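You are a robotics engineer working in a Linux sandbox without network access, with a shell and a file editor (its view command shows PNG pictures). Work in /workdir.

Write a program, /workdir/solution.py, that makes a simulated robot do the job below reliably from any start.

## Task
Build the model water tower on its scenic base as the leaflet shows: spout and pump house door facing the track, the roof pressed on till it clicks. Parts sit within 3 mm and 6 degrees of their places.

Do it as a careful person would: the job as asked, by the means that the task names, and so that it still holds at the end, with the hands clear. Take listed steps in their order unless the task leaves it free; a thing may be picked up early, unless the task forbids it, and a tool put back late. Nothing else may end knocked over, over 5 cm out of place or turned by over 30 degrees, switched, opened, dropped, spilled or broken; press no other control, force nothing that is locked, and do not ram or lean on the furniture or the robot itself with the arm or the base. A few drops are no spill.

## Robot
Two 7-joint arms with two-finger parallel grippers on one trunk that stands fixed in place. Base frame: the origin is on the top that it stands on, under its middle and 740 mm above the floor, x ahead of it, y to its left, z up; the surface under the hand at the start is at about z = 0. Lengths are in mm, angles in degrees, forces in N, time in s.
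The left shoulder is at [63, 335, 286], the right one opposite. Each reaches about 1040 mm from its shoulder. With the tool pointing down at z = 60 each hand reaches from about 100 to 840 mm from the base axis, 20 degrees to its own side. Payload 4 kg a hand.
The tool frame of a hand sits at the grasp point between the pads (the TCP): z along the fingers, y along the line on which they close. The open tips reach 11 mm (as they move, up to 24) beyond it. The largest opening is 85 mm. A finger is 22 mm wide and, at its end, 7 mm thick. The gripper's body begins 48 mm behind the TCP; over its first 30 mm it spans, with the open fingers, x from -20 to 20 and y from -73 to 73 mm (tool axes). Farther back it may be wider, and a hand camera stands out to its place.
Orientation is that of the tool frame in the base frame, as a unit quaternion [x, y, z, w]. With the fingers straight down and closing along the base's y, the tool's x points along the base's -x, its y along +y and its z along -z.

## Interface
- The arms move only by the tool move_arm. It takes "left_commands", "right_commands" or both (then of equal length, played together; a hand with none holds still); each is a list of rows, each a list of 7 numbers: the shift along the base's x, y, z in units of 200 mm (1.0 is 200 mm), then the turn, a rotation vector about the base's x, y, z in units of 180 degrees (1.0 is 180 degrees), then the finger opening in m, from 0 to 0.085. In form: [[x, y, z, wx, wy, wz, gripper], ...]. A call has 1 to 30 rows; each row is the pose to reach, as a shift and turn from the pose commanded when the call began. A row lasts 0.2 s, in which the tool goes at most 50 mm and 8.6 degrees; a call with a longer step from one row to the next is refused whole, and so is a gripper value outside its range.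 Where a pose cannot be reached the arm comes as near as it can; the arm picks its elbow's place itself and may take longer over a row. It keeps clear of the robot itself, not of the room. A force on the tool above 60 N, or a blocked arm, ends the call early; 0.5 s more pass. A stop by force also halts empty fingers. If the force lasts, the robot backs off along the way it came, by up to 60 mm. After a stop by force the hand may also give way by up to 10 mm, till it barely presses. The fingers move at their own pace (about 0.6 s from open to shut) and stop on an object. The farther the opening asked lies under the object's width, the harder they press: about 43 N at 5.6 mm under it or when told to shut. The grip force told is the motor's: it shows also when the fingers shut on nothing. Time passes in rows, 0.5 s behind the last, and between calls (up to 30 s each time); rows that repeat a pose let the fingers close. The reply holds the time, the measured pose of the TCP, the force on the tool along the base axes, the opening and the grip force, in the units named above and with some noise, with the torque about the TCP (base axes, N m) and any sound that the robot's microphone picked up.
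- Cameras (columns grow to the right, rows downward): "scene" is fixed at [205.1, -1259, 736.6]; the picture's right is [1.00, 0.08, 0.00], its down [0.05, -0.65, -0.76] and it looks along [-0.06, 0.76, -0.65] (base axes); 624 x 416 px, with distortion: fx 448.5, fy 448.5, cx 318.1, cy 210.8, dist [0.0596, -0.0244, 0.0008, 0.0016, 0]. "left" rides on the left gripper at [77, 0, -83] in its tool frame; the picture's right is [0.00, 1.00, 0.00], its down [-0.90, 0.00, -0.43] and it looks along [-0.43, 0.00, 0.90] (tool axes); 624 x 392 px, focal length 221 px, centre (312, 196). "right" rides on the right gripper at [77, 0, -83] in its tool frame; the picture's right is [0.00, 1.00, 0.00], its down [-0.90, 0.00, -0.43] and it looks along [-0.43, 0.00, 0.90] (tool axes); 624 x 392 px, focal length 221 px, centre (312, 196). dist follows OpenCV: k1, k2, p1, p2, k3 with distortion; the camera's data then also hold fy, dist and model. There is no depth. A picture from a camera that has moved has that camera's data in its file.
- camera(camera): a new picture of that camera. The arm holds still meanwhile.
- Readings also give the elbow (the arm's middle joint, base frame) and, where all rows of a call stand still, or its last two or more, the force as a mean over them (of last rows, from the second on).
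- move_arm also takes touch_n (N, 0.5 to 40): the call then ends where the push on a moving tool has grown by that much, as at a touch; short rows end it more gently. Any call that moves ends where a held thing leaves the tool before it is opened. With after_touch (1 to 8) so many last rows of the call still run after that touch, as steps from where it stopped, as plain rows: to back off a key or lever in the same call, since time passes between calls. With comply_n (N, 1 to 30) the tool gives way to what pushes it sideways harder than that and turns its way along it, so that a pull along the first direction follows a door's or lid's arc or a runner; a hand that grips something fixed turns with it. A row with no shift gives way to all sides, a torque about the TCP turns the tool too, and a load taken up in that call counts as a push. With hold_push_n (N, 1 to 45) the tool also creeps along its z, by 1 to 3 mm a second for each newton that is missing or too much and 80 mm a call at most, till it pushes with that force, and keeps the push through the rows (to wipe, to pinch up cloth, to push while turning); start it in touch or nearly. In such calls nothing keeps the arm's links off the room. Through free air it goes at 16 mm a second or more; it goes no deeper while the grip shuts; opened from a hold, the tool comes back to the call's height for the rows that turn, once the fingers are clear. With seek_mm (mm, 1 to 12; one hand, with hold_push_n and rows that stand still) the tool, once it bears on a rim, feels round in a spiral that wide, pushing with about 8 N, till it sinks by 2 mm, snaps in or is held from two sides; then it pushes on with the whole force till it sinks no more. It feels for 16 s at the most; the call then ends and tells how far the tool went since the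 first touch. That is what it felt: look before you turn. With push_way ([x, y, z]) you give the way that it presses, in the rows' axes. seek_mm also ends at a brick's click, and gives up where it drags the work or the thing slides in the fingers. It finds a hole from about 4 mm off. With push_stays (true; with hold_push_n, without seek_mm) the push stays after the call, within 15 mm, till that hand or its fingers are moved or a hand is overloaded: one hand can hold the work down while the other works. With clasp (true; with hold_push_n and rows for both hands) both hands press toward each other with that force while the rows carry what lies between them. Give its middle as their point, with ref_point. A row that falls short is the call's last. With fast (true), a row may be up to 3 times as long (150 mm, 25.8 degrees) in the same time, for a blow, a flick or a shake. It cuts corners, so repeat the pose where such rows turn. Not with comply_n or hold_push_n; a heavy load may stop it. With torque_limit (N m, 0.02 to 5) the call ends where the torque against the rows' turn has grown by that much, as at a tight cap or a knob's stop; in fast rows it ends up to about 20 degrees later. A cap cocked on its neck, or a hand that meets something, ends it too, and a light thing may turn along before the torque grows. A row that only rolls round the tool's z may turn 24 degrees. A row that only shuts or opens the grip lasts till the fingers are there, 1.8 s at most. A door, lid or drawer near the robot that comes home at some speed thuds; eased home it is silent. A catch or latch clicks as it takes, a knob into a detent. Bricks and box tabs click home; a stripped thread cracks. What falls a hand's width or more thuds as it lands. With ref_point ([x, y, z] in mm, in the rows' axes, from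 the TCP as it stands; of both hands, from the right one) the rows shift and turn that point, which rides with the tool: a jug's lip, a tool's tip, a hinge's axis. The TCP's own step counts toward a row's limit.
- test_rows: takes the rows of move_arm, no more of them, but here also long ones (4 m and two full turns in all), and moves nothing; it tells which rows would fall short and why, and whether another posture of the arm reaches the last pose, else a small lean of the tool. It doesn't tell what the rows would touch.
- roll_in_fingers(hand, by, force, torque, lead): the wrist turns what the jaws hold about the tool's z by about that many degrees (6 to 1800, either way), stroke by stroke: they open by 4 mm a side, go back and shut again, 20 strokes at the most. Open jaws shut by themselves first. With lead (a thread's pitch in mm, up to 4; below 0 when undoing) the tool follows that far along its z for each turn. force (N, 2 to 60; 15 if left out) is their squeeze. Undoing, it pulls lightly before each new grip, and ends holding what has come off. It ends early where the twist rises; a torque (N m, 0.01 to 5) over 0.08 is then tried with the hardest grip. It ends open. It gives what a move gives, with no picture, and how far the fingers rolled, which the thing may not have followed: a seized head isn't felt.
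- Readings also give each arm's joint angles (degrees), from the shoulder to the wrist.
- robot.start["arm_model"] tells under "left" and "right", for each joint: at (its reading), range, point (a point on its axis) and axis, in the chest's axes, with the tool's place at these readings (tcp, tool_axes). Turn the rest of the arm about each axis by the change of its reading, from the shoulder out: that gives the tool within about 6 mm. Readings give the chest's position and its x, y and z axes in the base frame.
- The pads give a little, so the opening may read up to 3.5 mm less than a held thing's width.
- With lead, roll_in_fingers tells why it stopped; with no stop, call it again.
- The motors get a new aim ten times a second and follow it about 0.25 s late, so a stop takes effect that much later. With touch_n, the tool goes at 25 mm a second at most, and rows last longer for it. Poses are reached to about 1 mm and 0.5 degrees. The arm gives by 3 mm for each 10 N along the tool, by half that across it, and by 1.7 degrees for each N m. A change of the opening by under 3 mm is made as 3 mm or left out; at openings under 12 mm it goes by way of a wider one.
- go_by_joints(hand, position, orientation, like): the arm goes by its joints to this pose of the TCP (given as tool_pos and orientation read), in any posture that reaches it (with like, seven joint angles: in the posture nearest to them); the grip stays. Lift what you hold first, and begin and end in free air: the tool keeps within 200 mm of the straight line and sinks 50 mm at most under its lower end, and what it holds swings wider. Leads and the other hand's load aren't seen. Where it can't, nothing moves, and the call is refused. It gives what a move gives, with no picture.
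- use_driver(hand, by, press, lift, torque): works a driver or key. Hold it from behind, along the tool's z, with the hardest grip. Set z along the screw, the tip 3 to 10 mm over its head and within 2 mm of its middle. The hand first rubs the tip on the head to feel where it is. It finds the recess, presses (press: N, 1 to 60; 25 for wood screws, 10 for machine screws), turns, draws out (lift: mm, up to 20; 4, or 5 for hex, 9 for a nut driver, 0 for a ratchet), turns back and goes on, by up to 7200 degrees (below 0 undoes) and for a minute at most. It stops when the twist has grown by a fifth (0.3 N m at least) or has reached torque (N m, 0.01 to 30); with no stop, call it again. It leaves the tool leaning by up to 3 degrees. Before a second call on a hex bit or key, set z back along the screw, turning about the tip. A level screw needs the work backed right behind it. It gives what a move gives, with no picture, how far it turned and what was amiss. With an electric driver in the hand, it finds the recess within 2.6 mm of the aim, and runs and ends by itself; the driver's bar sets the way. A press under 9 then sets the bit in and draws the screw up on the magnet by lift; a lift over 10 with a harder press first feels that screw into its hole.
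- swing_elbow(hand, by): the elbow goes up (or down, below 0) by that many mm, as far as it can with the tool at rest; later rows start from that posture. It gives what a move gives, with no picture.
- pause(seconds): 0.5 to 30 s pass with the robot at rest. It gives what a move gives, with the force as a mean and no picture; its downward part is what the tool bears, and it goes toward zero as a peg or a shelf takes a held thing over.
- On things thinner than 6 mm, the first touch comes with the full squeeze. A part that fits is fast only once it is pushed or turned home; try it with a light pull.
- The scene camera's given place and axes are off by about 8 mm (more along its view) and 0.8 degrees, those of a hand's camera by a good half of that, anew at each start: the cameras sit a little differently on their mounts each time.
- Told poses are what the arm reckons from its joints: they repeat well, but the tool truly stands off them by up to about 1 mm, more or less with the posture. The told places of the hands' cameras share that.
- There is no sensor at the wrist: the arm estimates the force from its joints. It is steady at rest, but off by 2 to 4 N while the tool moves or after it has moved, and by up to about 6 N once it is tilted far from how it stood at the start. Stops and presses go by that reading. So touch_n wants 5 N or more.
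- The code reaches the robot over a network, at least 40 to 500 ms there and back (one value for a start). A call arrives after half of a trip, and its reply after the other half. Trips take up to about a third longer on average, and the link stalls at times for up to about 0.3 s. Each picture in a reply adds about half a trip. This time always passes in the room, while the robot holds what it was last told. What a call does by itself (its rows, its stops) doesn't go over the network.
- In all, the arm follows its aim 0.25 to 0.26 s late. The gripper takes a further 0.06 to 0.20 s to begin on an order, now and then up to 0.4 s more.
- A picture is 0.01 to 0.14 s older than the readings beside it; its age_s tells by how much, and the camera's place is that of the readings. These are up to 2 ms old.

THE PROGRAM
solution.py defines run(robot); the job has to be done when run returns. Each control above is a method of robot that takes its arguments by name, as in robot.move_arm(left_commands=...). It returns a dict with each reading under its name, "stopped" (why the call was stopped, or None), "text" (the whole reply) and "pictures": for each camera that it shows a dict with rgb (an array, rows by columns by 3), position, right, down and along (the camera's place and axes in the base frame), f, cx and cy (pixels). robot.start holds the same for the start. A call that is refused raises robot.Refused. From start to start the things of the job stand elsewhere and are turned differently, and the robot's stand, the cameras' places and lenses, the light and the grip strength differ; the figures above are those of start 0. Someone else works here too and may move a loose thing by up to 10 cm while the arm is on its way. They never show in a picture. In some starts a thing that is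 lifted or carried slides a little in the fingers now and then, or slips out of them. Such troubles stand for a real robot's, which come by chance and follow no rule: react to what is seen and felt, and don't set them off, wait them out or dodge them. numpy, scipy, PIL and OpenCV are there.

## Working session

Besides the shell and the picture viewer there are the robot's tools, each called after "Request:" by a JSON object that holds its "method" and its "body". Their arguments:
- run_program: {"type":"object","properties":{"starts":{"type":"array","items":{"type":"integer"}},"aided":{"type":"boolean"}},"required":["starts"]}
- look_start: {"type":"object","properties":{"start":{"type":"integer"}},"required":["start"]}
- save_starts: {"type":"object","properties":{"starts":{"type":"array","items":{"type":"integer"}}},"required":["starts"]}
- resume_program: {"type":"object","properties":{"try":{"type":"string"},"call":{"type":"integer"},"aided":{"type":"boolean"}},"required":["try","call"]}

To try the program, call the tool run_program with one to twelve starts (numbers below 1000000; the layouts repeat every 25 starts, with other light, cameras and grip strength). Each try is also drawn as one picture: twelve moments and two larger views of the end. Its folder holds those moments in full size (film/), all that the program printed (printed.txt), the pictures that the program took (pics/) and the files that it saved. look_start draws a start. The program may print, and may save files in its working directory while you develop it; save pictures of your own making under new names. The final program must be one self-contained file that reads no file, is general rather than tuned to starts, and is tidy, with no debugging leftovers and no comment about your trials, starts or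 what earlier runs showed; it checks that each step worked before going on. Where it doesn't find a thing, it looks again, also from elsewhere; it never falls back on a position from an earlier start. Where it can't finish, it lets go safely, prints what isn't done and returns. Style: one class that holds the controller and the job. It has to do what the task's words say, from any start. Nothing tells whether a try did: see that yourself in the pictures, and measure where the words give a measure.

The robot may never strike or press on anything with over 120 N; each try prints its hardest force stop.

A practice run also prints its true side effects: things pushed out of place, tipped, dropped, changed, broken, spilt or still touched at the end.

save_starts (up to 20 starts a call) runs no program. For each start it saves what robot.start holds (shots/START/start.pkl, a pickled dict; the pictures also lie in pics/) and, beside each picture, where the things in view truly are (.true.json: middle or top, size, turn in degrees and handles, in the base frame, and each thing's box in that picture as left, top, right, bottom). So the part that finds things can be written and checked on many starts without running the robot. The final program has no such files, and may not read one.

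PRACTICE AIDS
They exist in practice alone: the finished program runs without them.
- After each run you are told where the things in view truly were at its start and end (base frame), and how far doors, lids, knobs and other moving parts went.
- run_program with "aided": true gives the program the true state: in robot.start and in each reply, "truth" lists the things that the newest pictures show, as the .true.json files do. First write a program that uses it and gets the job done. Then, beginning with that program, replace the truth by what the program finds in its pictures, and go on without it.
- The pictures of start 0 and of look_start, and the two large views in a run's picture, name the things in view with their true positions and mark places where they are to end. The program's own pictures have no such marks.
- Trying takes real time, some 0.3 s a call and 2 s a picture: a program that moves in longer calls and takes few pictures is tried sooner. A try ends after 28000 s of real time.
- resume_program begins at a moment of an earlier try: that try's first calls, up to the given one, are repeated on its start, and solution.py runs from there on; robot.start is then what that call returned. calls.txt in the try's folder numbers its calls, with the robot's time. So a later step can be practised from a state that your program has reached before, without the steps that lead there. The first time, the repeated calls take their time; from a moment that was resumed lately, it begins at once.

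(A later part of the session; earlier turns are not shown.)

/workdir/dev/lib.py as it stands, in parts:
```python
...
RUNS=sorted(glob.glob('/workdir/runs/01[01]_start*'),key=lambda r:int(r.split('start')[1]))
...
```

```bash
cd /workdir; cat dev/src/05_builder.py dev/src/06_handling.py dev/aided.py
```

```text
# ----------------------------------------------------------------------------------- the job

# The height at which things are carried, and how much wider than a part the fingers open to take
# it and to let it go.
CRUISE = 135
SPARE = (13, 7)

# The smallest twist that the arm follows.
STEP = np.repeat([1, 0.5], 3)

# How far a thing that rests on something level may be from where it is thought to be.
ROUGHLY = [6, 6, 0.1, 0.05, 0.05, 10]
NEARLY = [2, 2, 0.1, 0.05, 0.05, 2]


class Builder:
    """Drives the robot and builds the tower."""

    def __init__(self, robot):
        self.robot = robot
        self.state = dict(robot.start)
        self.hand = None
        self.openings = dict.fromkeys(HANDS, WIDEST)
        self.mounts = dict.fromkeys(HANDS, CAMERA_MOUNT)
        self.views = []
        self.base = Record(kind='base', model=MODELS['base'], pose=None)
        self.parts = []
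        self.leaflets = []
        self.held = None
        self.cruise = 290

    # ---- readings and plain moves

    def call(self, control, **arguments):
        reply = getattr(self.robot, control)(**arguments)
        self.state.update(reply)
        return reply

    def reading(self, name):
        return np.array(self.state[f'{self.hand}_{name}'], float)

    def tool(self):
        return frame(self.reading('tool_pos'),
                     Rotation.from_quat(self.reading('orientation')).as_matrix())

    def rows(self, twist, count):
        scaled = twist / np.repeat([200, 180], 3)
        rows = [[*(scaled * k / count).tolist(), self.openings[self.hand] / 1000]
                for k in range(1, count + 1)]
        return {f'{self.hand}_commands': rows}

    def move(self, target, stride=25, **options):
        """Takes the tool straight to a pose; tells whether it got there without a stop."""
        twist = np.round(twist_between(self.tool(), target) / STEP) * STEP
        if not twist.any():
            return True
        count = int(max(norm(twist[:3]) / stride, norm(twist[3:]) / 6)) + 1
        return not self.call('move_arm', **self.rows(twist, min(count, 30)), **options)['stopped']

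    def set_opening(self, opening):
        self.openings[self.hand] = min(opening, WIDEST)
        self.call('move_arm', **self.rows(np.zeros(6), 1))

    def swing(self, joints, pose=None):
        """Goes to a posture by the joints, in hops short enough to stay on the straight way."""
        start = self.reading('joint angles')
        count = int(np.abs((joints - start) * JOINT_EFFORT).max() / 30) + 1
        for k in range(1, count + 1):
            like = start + (joints - start) * k / count
            goal = pose if k == count and pose is not None else arm_frames(self.hand, like)[2]
            self.call('go_by_joints', hand=self.hand, position=goal[:3, 3].tolist(),
                      orientation=Rotation.from_matrix(goal[:3, :3]).as_quat().tolist(),
                      like=like.tolist())

    def fold(self, elbow):
        """Stands the upper arm upright, with the hand drawn in on the side where it is."""
        x, y, _ = self.reading('tool_pos') - SHOULDERS[self.hand]
        swing = np.degrees(np.arctan2(y, x)) * (-1 if self.hand == 'left' else 1)
        spin = np.clip(self.reading('joint angles')[6], -150, 150)
        self.swing(np.array([swing, 0, 0, elbow, 0, 108, spin]))

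    def use(self, hand):
        """Parks the other arm high up and brings this one down."""
        if hand != self.hand:
            self.hand = HANDS[hand == 'left']
            self.fold(70)
            self.fold(12)
            self.hand = hand
            self.fold(70)

    # ---- keeping clear of things

    def bodies(self, without=None):
        things = [STAND, self.base, *self.leaflets, *self.parts]
        return [body for body in things
                if body is not without and body is not self.held and body.pose is not None]

    def obstacles(self, spacing, without=None):
        """Points about that far apart on everything that the arm must not touch."""
        points = np.vstack([placed(body.pose, body.model.cloud) for body in self.bodies(without)])
        cells = np.round(points / spacing) @ (1, 1e4, 1e8)
        return points[np.unique(cells, return_index=True)[1]]

    def room(self, hand, joints, points, gap, pose=None):
        """How far the arm and its hand are from the points, the other arm and the wall."""
        elbow, wrist, tool = arm_frames(hand, joints)
        tool = tool if pose is None else pose
        local = (points - tool[:3, 3]) @ tool[:3, :3]
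        near = (np.abs(local - (20, 0, -167)) < (110, 105, 225)).all(1)
        room = min(30, hand_distances(local[near], gap).min())
        links = np.vstack([np.linspace(SHOULDERS[hand], elbow, 7)[3:], np.linspace(elbow, wrist, 7)])
        high = points[points[:, 2] > links[:, 2].min() - 85]
        room = min(room, norm(high[:, None] - links, axis=2).min(initial=100) - 55)
        other = SHOULDERS[HANDS[hand == 'left']]
        room = min(room, norm((np.vstack([links, tool[:3, 3]]) - other)[:, :2], axis=1).min() - 130)
        for leaflet in self.leaflets[:1]:
            backward = leaflet.pose[:3, 1]
            wall = leaflet.pose[:3, 3] @ backward + 190
            room = min(room, wall - hand_extents(tool, gap, backward).max())
        return room

    def load_room(self, pose, points):
        """How far the held part is from the points."""
        if not self.held:
            return 30
        model = self.held.model
        local = placed(inv(pose @ self.held.in_hand), points) - model.middle
        return norm(np.maximum(np.abs(local) - np.ptp(model.corners, axis=0) / 2, 0), axis=1).min()

    def lowest(self, pose, gap):
        """The height of the lowest point of the hand and of what it holds."""
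        lowest = -hand_extents(pose, gap, -UP).max()
        if self.held:
            lowest = min(lowest, placed(pose @ self.held.in_hand, self.held.model.corners)[:, 2].min())
        return lowest

    def route(self, goal):
        """Postures that lead to this one high over the parts and clear of all else, or None."""
        start, gap = self.reading('joint angles'), self.openings[self.hand]
        points = self.obstacles(10)

        def freedom(joints):
            tool = arm_frames(self.hand, joints)[2]
            return np.array([self.room(self.hand, joints, points, gap),
                             self.load_room(tool, points), self.lowest(tool, gap)])

        needed = np.min([(20, 15, self.cruise), freedom(start), freedom(goal)], axis=0) - (2, 2, 10)

        def is_free(a, b):
            count = int(np.abs((b - a) * JOINT_EFFORT).max() / 2.5) + 3
            return all((freedom(q) >= needed).all() for q in np.linspace(a, b, count)[1:-1])

        def drawn_in(joints, share):
            return joints + share * (np.array([joints[0], 0, 0, 70, 0, 108, joints[6]]) - joints)

        routes = [[goal]]
        for share in (0.15, 0.3, 0.5, 0.75, 1):
            routes += [[drawn_in((start + goal) / 2, share), goal],
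                       [drawn_in(start, share), drawn_in(goal, share), goal]]
        return next((way for way in routes if all(map(is_free, [start, *way], way))), None)

    def travel(self, pose):
        """Takes the tool through free air to a pose; tells whether there was a way."""
        joints = joints_for(self.hand, pose)
        way = None if np.isnan(joints).any() else self.route(joints)
        if way is None:
            return False
        try:
            for via in way[:-1]:
                self.swing(via)
            self.swing(joints, pose)
        except self.robot.Refused:
            return False
        return norm(twist_between(self.tool(), pose)) < 5

    # ---- looking

    def snap(self):
        """A picture from the working hand; its camera's pose is taken from the tool's."""
        view = make_view(self.robot.camera(camera=self.hand)['pictures'][self.hand])
        view.hand, view.gap = self.hand, float(self.reading('finger_gap'))
        view.tool = frame(self.reading('tool_pos'), view.pose[:3, :3] @ CAMERA_MOUNT[:3, :3].T)
        view.pose = view.tool @ self.mounts[self.hand]
        view.foreground = [Record(model=finger_model(round(view.gap)), pose=view.tool)]
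        if self.held:
            view.foreground.append(Record(model=self.held.model, pose=view.tool @ self.held.in_hand))
        self.views.append(view)
        return view

    def look_at(self, point, distance, slants=(15, 30, 45), unlike=()):
        """A picture of a point from about that far, not from where the given views were taken."""
        heading, slant, reach = grid(range(0, 360, 15), slants, distance * np.array([1, 1.2, 1.5])).T
        rotations = turn('z', heading) @ turn('y', 15 - slant) @ POINTING_DOWN
        ways = rotations @ turn('y', -15)[:, 2]
        eyes = point - reach[:, None] * ways
        poses = frame(eyes - rotations @ CAMERA_MOUNT[:3, 3], rotations)
        joints = joints_for(self.hand, poses)
        costs = (np.abs((joints - self.reading('joint angles')) * JOINT_EFFORT).max(1)
                 + 150 * (reach / distance - 1) + np.abs(slant - 28))
        for view in unlike:
            costs += 8 * np.maximum(0, 32 - np.degrees(norm(ways - unit(point - view.pose[:3, 3]), axis=1)))
        points, gap = self.obstacles(10), self.openings[self.hand]
        for k in np.argsort(costs)[:np.isfinite(costs).sum()]:
            if (self.lowest(poses[k], gap) >= self.cruise
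                    and self.room(self.hand, joints[k], points, gap) >= 25
                    and not hidden(eyes[k], point[None], [STAND, *self.leaflets])[0]
                    and self.travel(poses[k])):
                return self.snap()
        return None

    # ---- choosing a hand and a grasp

    def rise(self, pose):
        """How far over a part's pose its carrying begins or ends."""
        towers = [placed(part.pose, part.model.corners)[:, 2].max() + 15 for part in self.parts
                  if part.seat is not None and norm(part.pose[:2, 3] - pose[:2, 3]) < 110]
        return max(max([CRUISE, *towers]) - pose[2, 3], 45)

    def crowding(self, hand, pose, gap, points):
        """How tight the way straight down to a tool pose is; infinite if it is blocked."""
        room = np.inf
        for stage in (raised(pose, height) for height in (0, 25, 60)):
            room = min(room, self.room(hand, joints_for(hand, stage), points, gap, stage))
            if not room > 1.5:
                return np.inf
        return 30 / room - 1

    def best_transfer(self, part, start, end, hands=HANDS):
        """The best hand and grasp to carry a part from one pose to another, or None."""
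        grasps, widths, handicaps = grasps_of(part.kind)
        points = self.obstacles(3, part)
        spins = frame(rotation=turn('z', np.arange(0, 360, 360 / SYMMETRY[part.kind])))
        stations = np.array([start @ spins, end @ spins])
        tools = stations[:, None] @ grasps[:, None]
        spans = np.broadcast_to(widths[:, None], tools.shape[1:3])
        costs = np.array([[reach_costs(hand, tools[k], spans, self.rise(stations[k, 0]))
                           for k in (0, 1)] for hand in hands])
        extra = handicaps + [[0 if hand == self.hand else 6] for hand in hands]
        checked = set()
        while True:
            totals = extra + costs.min(3).sum(1)
            if not np.isfinite(totals.min()):
                return None
            h, g = np.unravel_index(totals.argmin(), totals.shape)
            ends = [(h, k, g, costs[h, k, g].argmin()) for k in (0, 1)]
            if checked.issuperset(ends):
                return Record(cost=totals[h, g], hand=hands[h], grasp=grasps[g], width=widths[g],
                              start=stations[0, ends[0][3]], end=stations[1, ends[1][3]])
            for index in set(ends) - checked:
                gap = round(widths[g]) + SPARE[index[1]]
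                costs[index] += self.crowding(hands[h], tools[index[1:]], gap, points)
                checked.add(index)

    # ---- measuring

    def refit(self, body, views, spread):
        others = self.bodies(body)
        return fit(body, views, lambda view: others + view.foreground, spread)

    def refit_load(self, views):
        """Measures how the held part sits in the fingers."""
        load = Record(model=self.held.model, pose=self.held.in_hand)
        riding = [Record(**{**vars(view), 'pose': self.mounts[self.hand]}) for view in views]
        fingers = [Record(model=finger_model(round(views[-1].gap)), pose=np.eye(4))]
        share = fit(load, riding, lambda _: fingers, [1.5, 0.4, 1.5, 0.7, 2, 1],
                    (fingertip(views[-1].gap) - 8) * UP)
        self.held.in_hand = load.pose
        views[-1].foreground[1].pose = views[-1].tool @ load.pose
        return share

    def refit_base(self, views, spread=NEARLY):
        share = self.refit(self.base, views, spread)
        for part in self.parts:
            if part.seat is not None:
                part.pose = self.base.pose @ part.seat
        return share

    # ---- handling a part

    def pick(self, part, plan):
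        part.pose = plan.start
        self.use(plan.hand)
        self.set_opening(plan.width + SPARE[0])
        rise = self.rise(part.pose)
        if not self.travel(raised(part.pose @ plan.grasp, rise)):
            return False
        views = []
        for height in (rise, 35, 0):
            if not self.move(raised(part.pose @ plan.grasp, height), touch_n=7):
                return False
            views.append(self.snap())
            self.note('pick', part, self.refit(part, views[-2:], ROUGHLY))
        self.move(part.pose @ plan.grasp, touch_n=7)
        self.set_opening(0)
        self.note('shut', part, 0)
        # The pads square the part up, but leave it as it stood in their own plane.
        pads = frame((fingertip(plan.width) - 8) * UP)
        off = twist_between(pads, inv(self.tool()) @ part.pose @ plan.grasp @ pads)
        self.held = part
        part.in_hand = twisted(pads, off * (1, 0, 1, 0, 1, 0)) @ inv(plan.grasp @ pads)
        self.snap(); self.note('held', part, off)
        self.move(raised(self.tool(), 20), stride=10)
        self.snap(); self.note('lift', part, 0)
        self.move(raised(self.tool(), rise - 20))
        self.snap(); self.note('up', part, 0)
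        return True

    def put(self, part, seat, rim, plan):
        def aim(height):
            return raised(self.base.pose @ seat @ inv(part.in_hand), height)

        rise = self.rise(self.base.pose @ seat)
        if not self.travel(aim(rise)):
            return False
        views = []
        for height in (rise, rim + 20, rim + 4):
            if not self.move(aim(height), touch_n=8):
                return False
            views.append(self.snap())
            self.note('load', part, 0)
            self.note('base', self.base, self.refit_base(views[-2:]))
        self.move(aim(rim + 4))
        self.note('aimed', part, twist_between(self.tool(), aim(0)))
        self.move(raised(self.tool(), -rim - 7), stride=2, touch_n=10)
        self.note('down', part, twist_between(self.tool(), aim(0)))
        if part.kind == 'roof':
            self.move(raised(self.tool(), -14), stride=2, touch_n=30)
            self.note('press', part, twist_between(self.tool(), aim(0)))
        self.snap(); self.note('load', part, 0)
        self.move(raised(self.tool(), 1))
        self.set_opening(plan.width + SPARE[1])
        self.held, part.seat, part.pose = None, seat, self.base.pose @ seat
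        self.move(raised(self.tool(), rise - 20), stride=15)
        views = [self.snap()]
        self.note('base', self.base, self.refit_base(views))
        self.note('set', part, self.refit(part, views, ROUGHLY))
        return True


import pickle, time
np.set_printoptions(precision=1,suppress=True,linewidth=200)
KIND={'scenic base':'base','timber bent':'bent','pipe housing':'pipe housing','tower ladder':'ladder','pump house':'pump house','tank platform':'platform','water tank':'tank','water spout':'spout','tank roof':'roof'}
def true_pose(t):
    k=KIND.get(t['name']); R=turn('z',t['yaw']); c=np.array([*t['centre'][:2],t['foot_top_z'][0]])
    if 'leaflet' in t['name']: return frame(c+R@[0,-96.5,0],R)
    return frame(c+R@[0,{'spout':7,'platform':11}.get(k,0),0],R)
class Rec:
    def __init__(s,robot): s.r=robot; s.start=robot.start; s.Refused=robot.Refused; s.log=[]; s.calls=[]; s.state=dict(robot.start); s.tag=None; s.truth={}; s.now=[]; s.note(robot.start); s.out=open('log.txt','w')
    def note(s,r):
        for t in r.get('truth',[]): s.truth[t['name'],tuple(t['centre'])]=t
        s.now=r.get('truth',s.now)
    def say(s,*a): print(*a,file=s.out,flush=True)
    def __getattr__(s,n):
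        def f(**k):
            try: r=getattr(s.r,n)(**k)
            except s.Refused as e: s.say('REFUSED',n,np.round(k.get('like',0)),e); raise
            s.state.update(r); s.note(r); s.calls.append(n)
            if n=='camera': s.log.append((s.tag,k['camera'],r['pictures'][k['camera']],{**{a:b for a,b in s.state.items() if a not in('pictures','text')},'held':s.b.held and (s.b.held.kind,s.b.held.in_hand)}))
            extra=[l for l in r['text'].split('\n') if not l.startswith(('left','right','time','chest','stopped'))]
            if n!='camera' and (r['stopped'] or extra): s.say('  #',len(s.calls),n,(r['stopped'] or '')[:70],extra,[q for q in r if not q.startswith(('left','right','time','chest','text','truth','pictures','stopped'))])
            return r
        return f
def run(robot):
    robot=Rec(robot); b=robot.b=Builder(robot)
    def note(tag,p,x):
        pose=b.tool()@p.in_hand if b.held is p else p.pose
        T=[t for t in robot.now if KIND.get(t['name'])==p.kind]; e=''
        if T:
            t=min(T,key=lambda t:norm(true_pose(t)[:3,3]-pose[:3,3])); e=twist_between(true_pose(t),pose); per=360/SYMMETRY[p.kind]; e[5]=(e[5]+per/2)%per-per/2; e=f"{e} tilt {t['tilt']}"
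        robot.say(len(robot.calls),len(robot.log)-1,tag,p.kind,np.round(x,2).tolist(),e,'F',b.reading('wrist_force'),'gap',b.reading('finger_gap'),b.reading('finger_force'))
    b.note=note
    def sync():
        T=list(robot.truth.values())
        b.parts=[Record(model=MODELS[KIND[t['name']]],pose=true_pose(t),kind=KIND[t['name']],seat=None) for i,t in enumerate(T) if t['name'] in KIND and t['name']!='scenic base']
        b.leaflets=[Record(model=LEAFLET,pose=true_pose(t)) for i,t in enumerate(sorted(T,key=lambda t:t['name'],reverse=True)) if 'leaflet' in t['name']]
    b.base.pose=true_pose([t for t in robot.start['truth'] if t['name']=='scenic base'][0]); c=b.base.pose[:3,3]
    b.use(min(HANDS,key=lambda h:norm(SHOULDERS[h]-c)))
    for k in range(6): b.look_at(c,430,(25,),b.views)
    m=mount_by_pads(robot.start['pictures'][b.hand],b.views)
    for v in b.views: v.pose=v.tool@m
    b.mounts[b.hand]=mount_by_base(m,b.base,b.views,[5,5,1,.01,.01,2])
    sync(); b.cruise=CRUISE
    try:
      for kind,place,rim in STEPS:
        robot.tag=kind
        p=[p for p in b.parts if p.kind==kind and p.seat is None][0]
        plan=b.best_transfer(p,p.pose,b.base.pose@frame(place),[b.hand])
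        if plan is None: print('no plan',kind); continue
        robot.say('PLAN',kind,plan.width,round(plan.cost),plan.grasp[:3,3],np.degrees(np.arccos(-plan.grasp[2,2])))
        seat=inv(b.base.pose)@plan.end
        if not b.pick(p,plan): print('pick failed',kind); break
        if not b.put(p,seat,rim,plan): print('put failed',kind); break
    finally:
        pickle.dump(dict(log=robot.log,truth=list(robot.truth.values()),start=robot.start,mounts=b.mounts),open('log.pkl','wb'))
```

```bash
cd /workdir; cat dev/lib.py; cat tmp/p2.py; cat tmp/lg.sh; cat tmp/v.py; ls; ls tmp | head -100; python3 -c "
import sys; sys.path.insert(0,'dev')
from lib import *
print(RUNS)
import os; print(os.listdir(RUNS))"
```

```text
import glob, pickle, time, sys
exec(''.join(open(f).read() for f in sorted(glob.glob('/workdir/dev/src/0*.py'))))
np.set_printoptions(precision=2,suppress=True,linewidth=170)
KIND={'scenic base':'base','timber bent':'bent','pipe housing':'pipe housing','tower ladder':'ladder','pump house':'pump house','tank platform':'platform','water tank':'tank','water spout':'spout','tank roof':'roof'}
def true_pose(t):
    k=KIND.get(t['name']); R=turn('z',t['yaw']); c=np.array([*t['centre'][:2],0.])
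    if 'leaflet' in t['name']: return frame(c+R@[0,-96.5,0],R)
    return frame(c+R@[0,{'spout':7,'platform':11}.get(k,0),0],R)
RUNS=sorted(glob.glob('/workdir/runs/01[01]_start*'),key=lambda r:int(r.split('start')[1]))
class Replay:
    Refused=RuntimeError
    def __init__(s,run):
        s.D=pickle.load(open(run+'/log.pkl','rb')); s.start=s.D['start']; s.truth=s.D['truth']
    def camera(s,camera): return {'pictures':{camera:s.pic}}
    def feed(s,b,idx):
        out=[]
        for i in idx:
            tag,h,s.pic,st=s.D['log'][i]; b.hand=h; b.state.update(st); v=b.snap(); v.tag=tag; out.append(v)
        return out
def sheet(ims,n=3,f='/workdir/tmp/a.png'):
    ims=list(ims)
    while len(ims)%n: ims.append(ims[0]*0)
    cv2.imwrite(f,np.vstack([np.hstack(ims[k:k+n]) for k in range(0,len(ims),n)]))
def zoom(rgb,uv,size=460,gamma=.7,pad=12,show=True):
    c=(uv.min(0)+uv.max(0))/2; sc=size/((uv.max(0)-uv.min(0)).max()+pad)
    A=np.array([[sc,0,size/2-c[0]*sc],[0,sc,size/2-c[1]*sc]])
    im=cv2.warpAffine(np.ascontiguousarray(rgb[:,:,::-1]),A,(size,size),flags=cv2.INTER_CUBIC); im=(255*(im/255.)**gamma).astype('u1')
    if show:
        for p in uv@A[:,:2].T+A[:,2]: cv2.circle(im,(int(p[0]*16),int(p[1]*16)),18,(255,0,255),-1,cv2.LINE_AA,4)
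    return im
exec(open('dev/lib.py').read())
ALL=pickle.load(open('tmp/all.pkl','rb'))
def world(i):
    b=Builder(Record(start={})); T=ALL[i]
    b.base.pose=true_pose([t for t in T if t['name']=='scenic base'][0])
    b.leaflets=[Record(model=LEAFLET,pose=true_pose(t)) for t in sorted(T,key=lambda t:t['name'],reverse=True) if 'leaflet' in t['name']]
    b.parts=[Record(kind=KIND[t['name']],model=MODELS[KIND[t['name']]],pose=true_pose(t),seat=None) for t in T if t['name'] in KIND and t['name']!='scenic base']
    b.hand=min(HANDS,key=lambda h:norm(SHOULDERS[h]-b.base.pose[:3,3])); return b
def slant(p): return np.degrees(np.arccos(-p[2,2]))
if __name__=='__main__':
  for i in eval(sys.argv[1]):
    b=world(i); txt=[]; t=time.time()
    for kind,place,rim in STEPS:
        c=[p for p in b.parts if p.kind==kind and p.seat is None]
        if not c: continue
        T=b.base.pose@frame(place); R=[(b.best_transfer(p,p.pose,T),p) for p in c]; r,p=min(R,key=lambda x:x[0].cost if x[0] else 1e9)
        if r: b.hand=r.hand; txt.append(f"{kind.split()[-1][:4]} {r.hand[0]}{r.cost:.0f}/{slant(r.start@r.grasp):.0f}")
        else: txt.append(f"{kind.split()[-1][:4]} NONE(pick{b.best_transfer(p,p.pose,p.pose) is not None:d} put{b.best_transfer(p,T,T) is not None:d})")
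        p.pose=T; p.seat=frame(place)
    print(i,' '.join(txt),round(time.time()-t),flush=True)
#!/bin/sh
# run, pattern
grep -E "$2" runs/$1/log.txt | sed -E 's/ +/ /g; s/\[ /[/g; s/ \]/]/g; s/stopped in row/STOP/; s/\(left hand\)|\(right hand\)//; s/the force on the tool changed by as mu.*\[\] \[\]/touch/' | cut -c1-${3:-170}
# crops of logged pictures: run, list, x0,y0,x1,y1, scale
import pickle,sys,cv2,numpy as np
D=pickle.load(open(f'runs/{sys.argv[1]}/log.pkl','rb')); L=D['log']
x0,y0,x1,y1,sc,n=eval(sys.argv[3]); ims=[]
for i in eval(sys.argv[2]):
    im=cv2.resize(L[i][2]['rgb'][y0:y1,x0:x1,::-1],None,fx=sc,fy=sc,interpolation=cv2.INTER_CUBIC); im=(255*(im/255.)**.7).astype('u1'); cv2.putText(im,str(i),(4,20),0,.7,(0,255,255),2); ims.append(im)
while len(ims)%n: ims.append(ims[0]*0)
cv2.imwrite('tmp/a.png',np.vstack([np.hstack(ims[k:k+n]) for k in range(0,len(ims),n)]))
dev
pics
runs
shots
solution.py
start0
tmp
a.png
all.pkl
b.png
b1.png
b1.py
b2.png
b3.png
b4.png
b5.png
c.py
c1.py
col.pkl
crops.py
f1.py
g.py
k.py
l1.py
l2.py
lay.py
lf.py
lg.sh
m.py
mounts.pkl
o0
o1
p1.py
p2.py
p3.py
r1.py
rect.py
s.py
sheet.py
sheet0.png
sheet1.png
sheet2.png
t1.py
t2.py
t3.py
t4.py
t5.py
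t6.py
t7.py
t8.py
tr.py
v.py
['/workdir/runs/011_start0', '/workdir/runs/010_start1', '/workdir/runs/011_start2', '/workdir/runs/011_start3', '/workdir/runs/011_start4', '/workdir/runs/011_start6', '/workdir/runs/011_start7', '/workdir/runs/011_start8', '/workdir/runs/010_start9', '/workdir/runs/011_start10', '/workdir/runs/011_start11', '/workdir/runs/011_start12', '/workdir/runs/011_start13', '/workdir/runs/011_start14']Traceback (most recent call last):
  File "<string>", line 5, in <module>
    import os; print(os.listdir(RUNS))
                     ~~~~~~~~~~^^^^^^
TypeError: listdir: path should be string, bytes, os.PathLike, integer or None, not list
```

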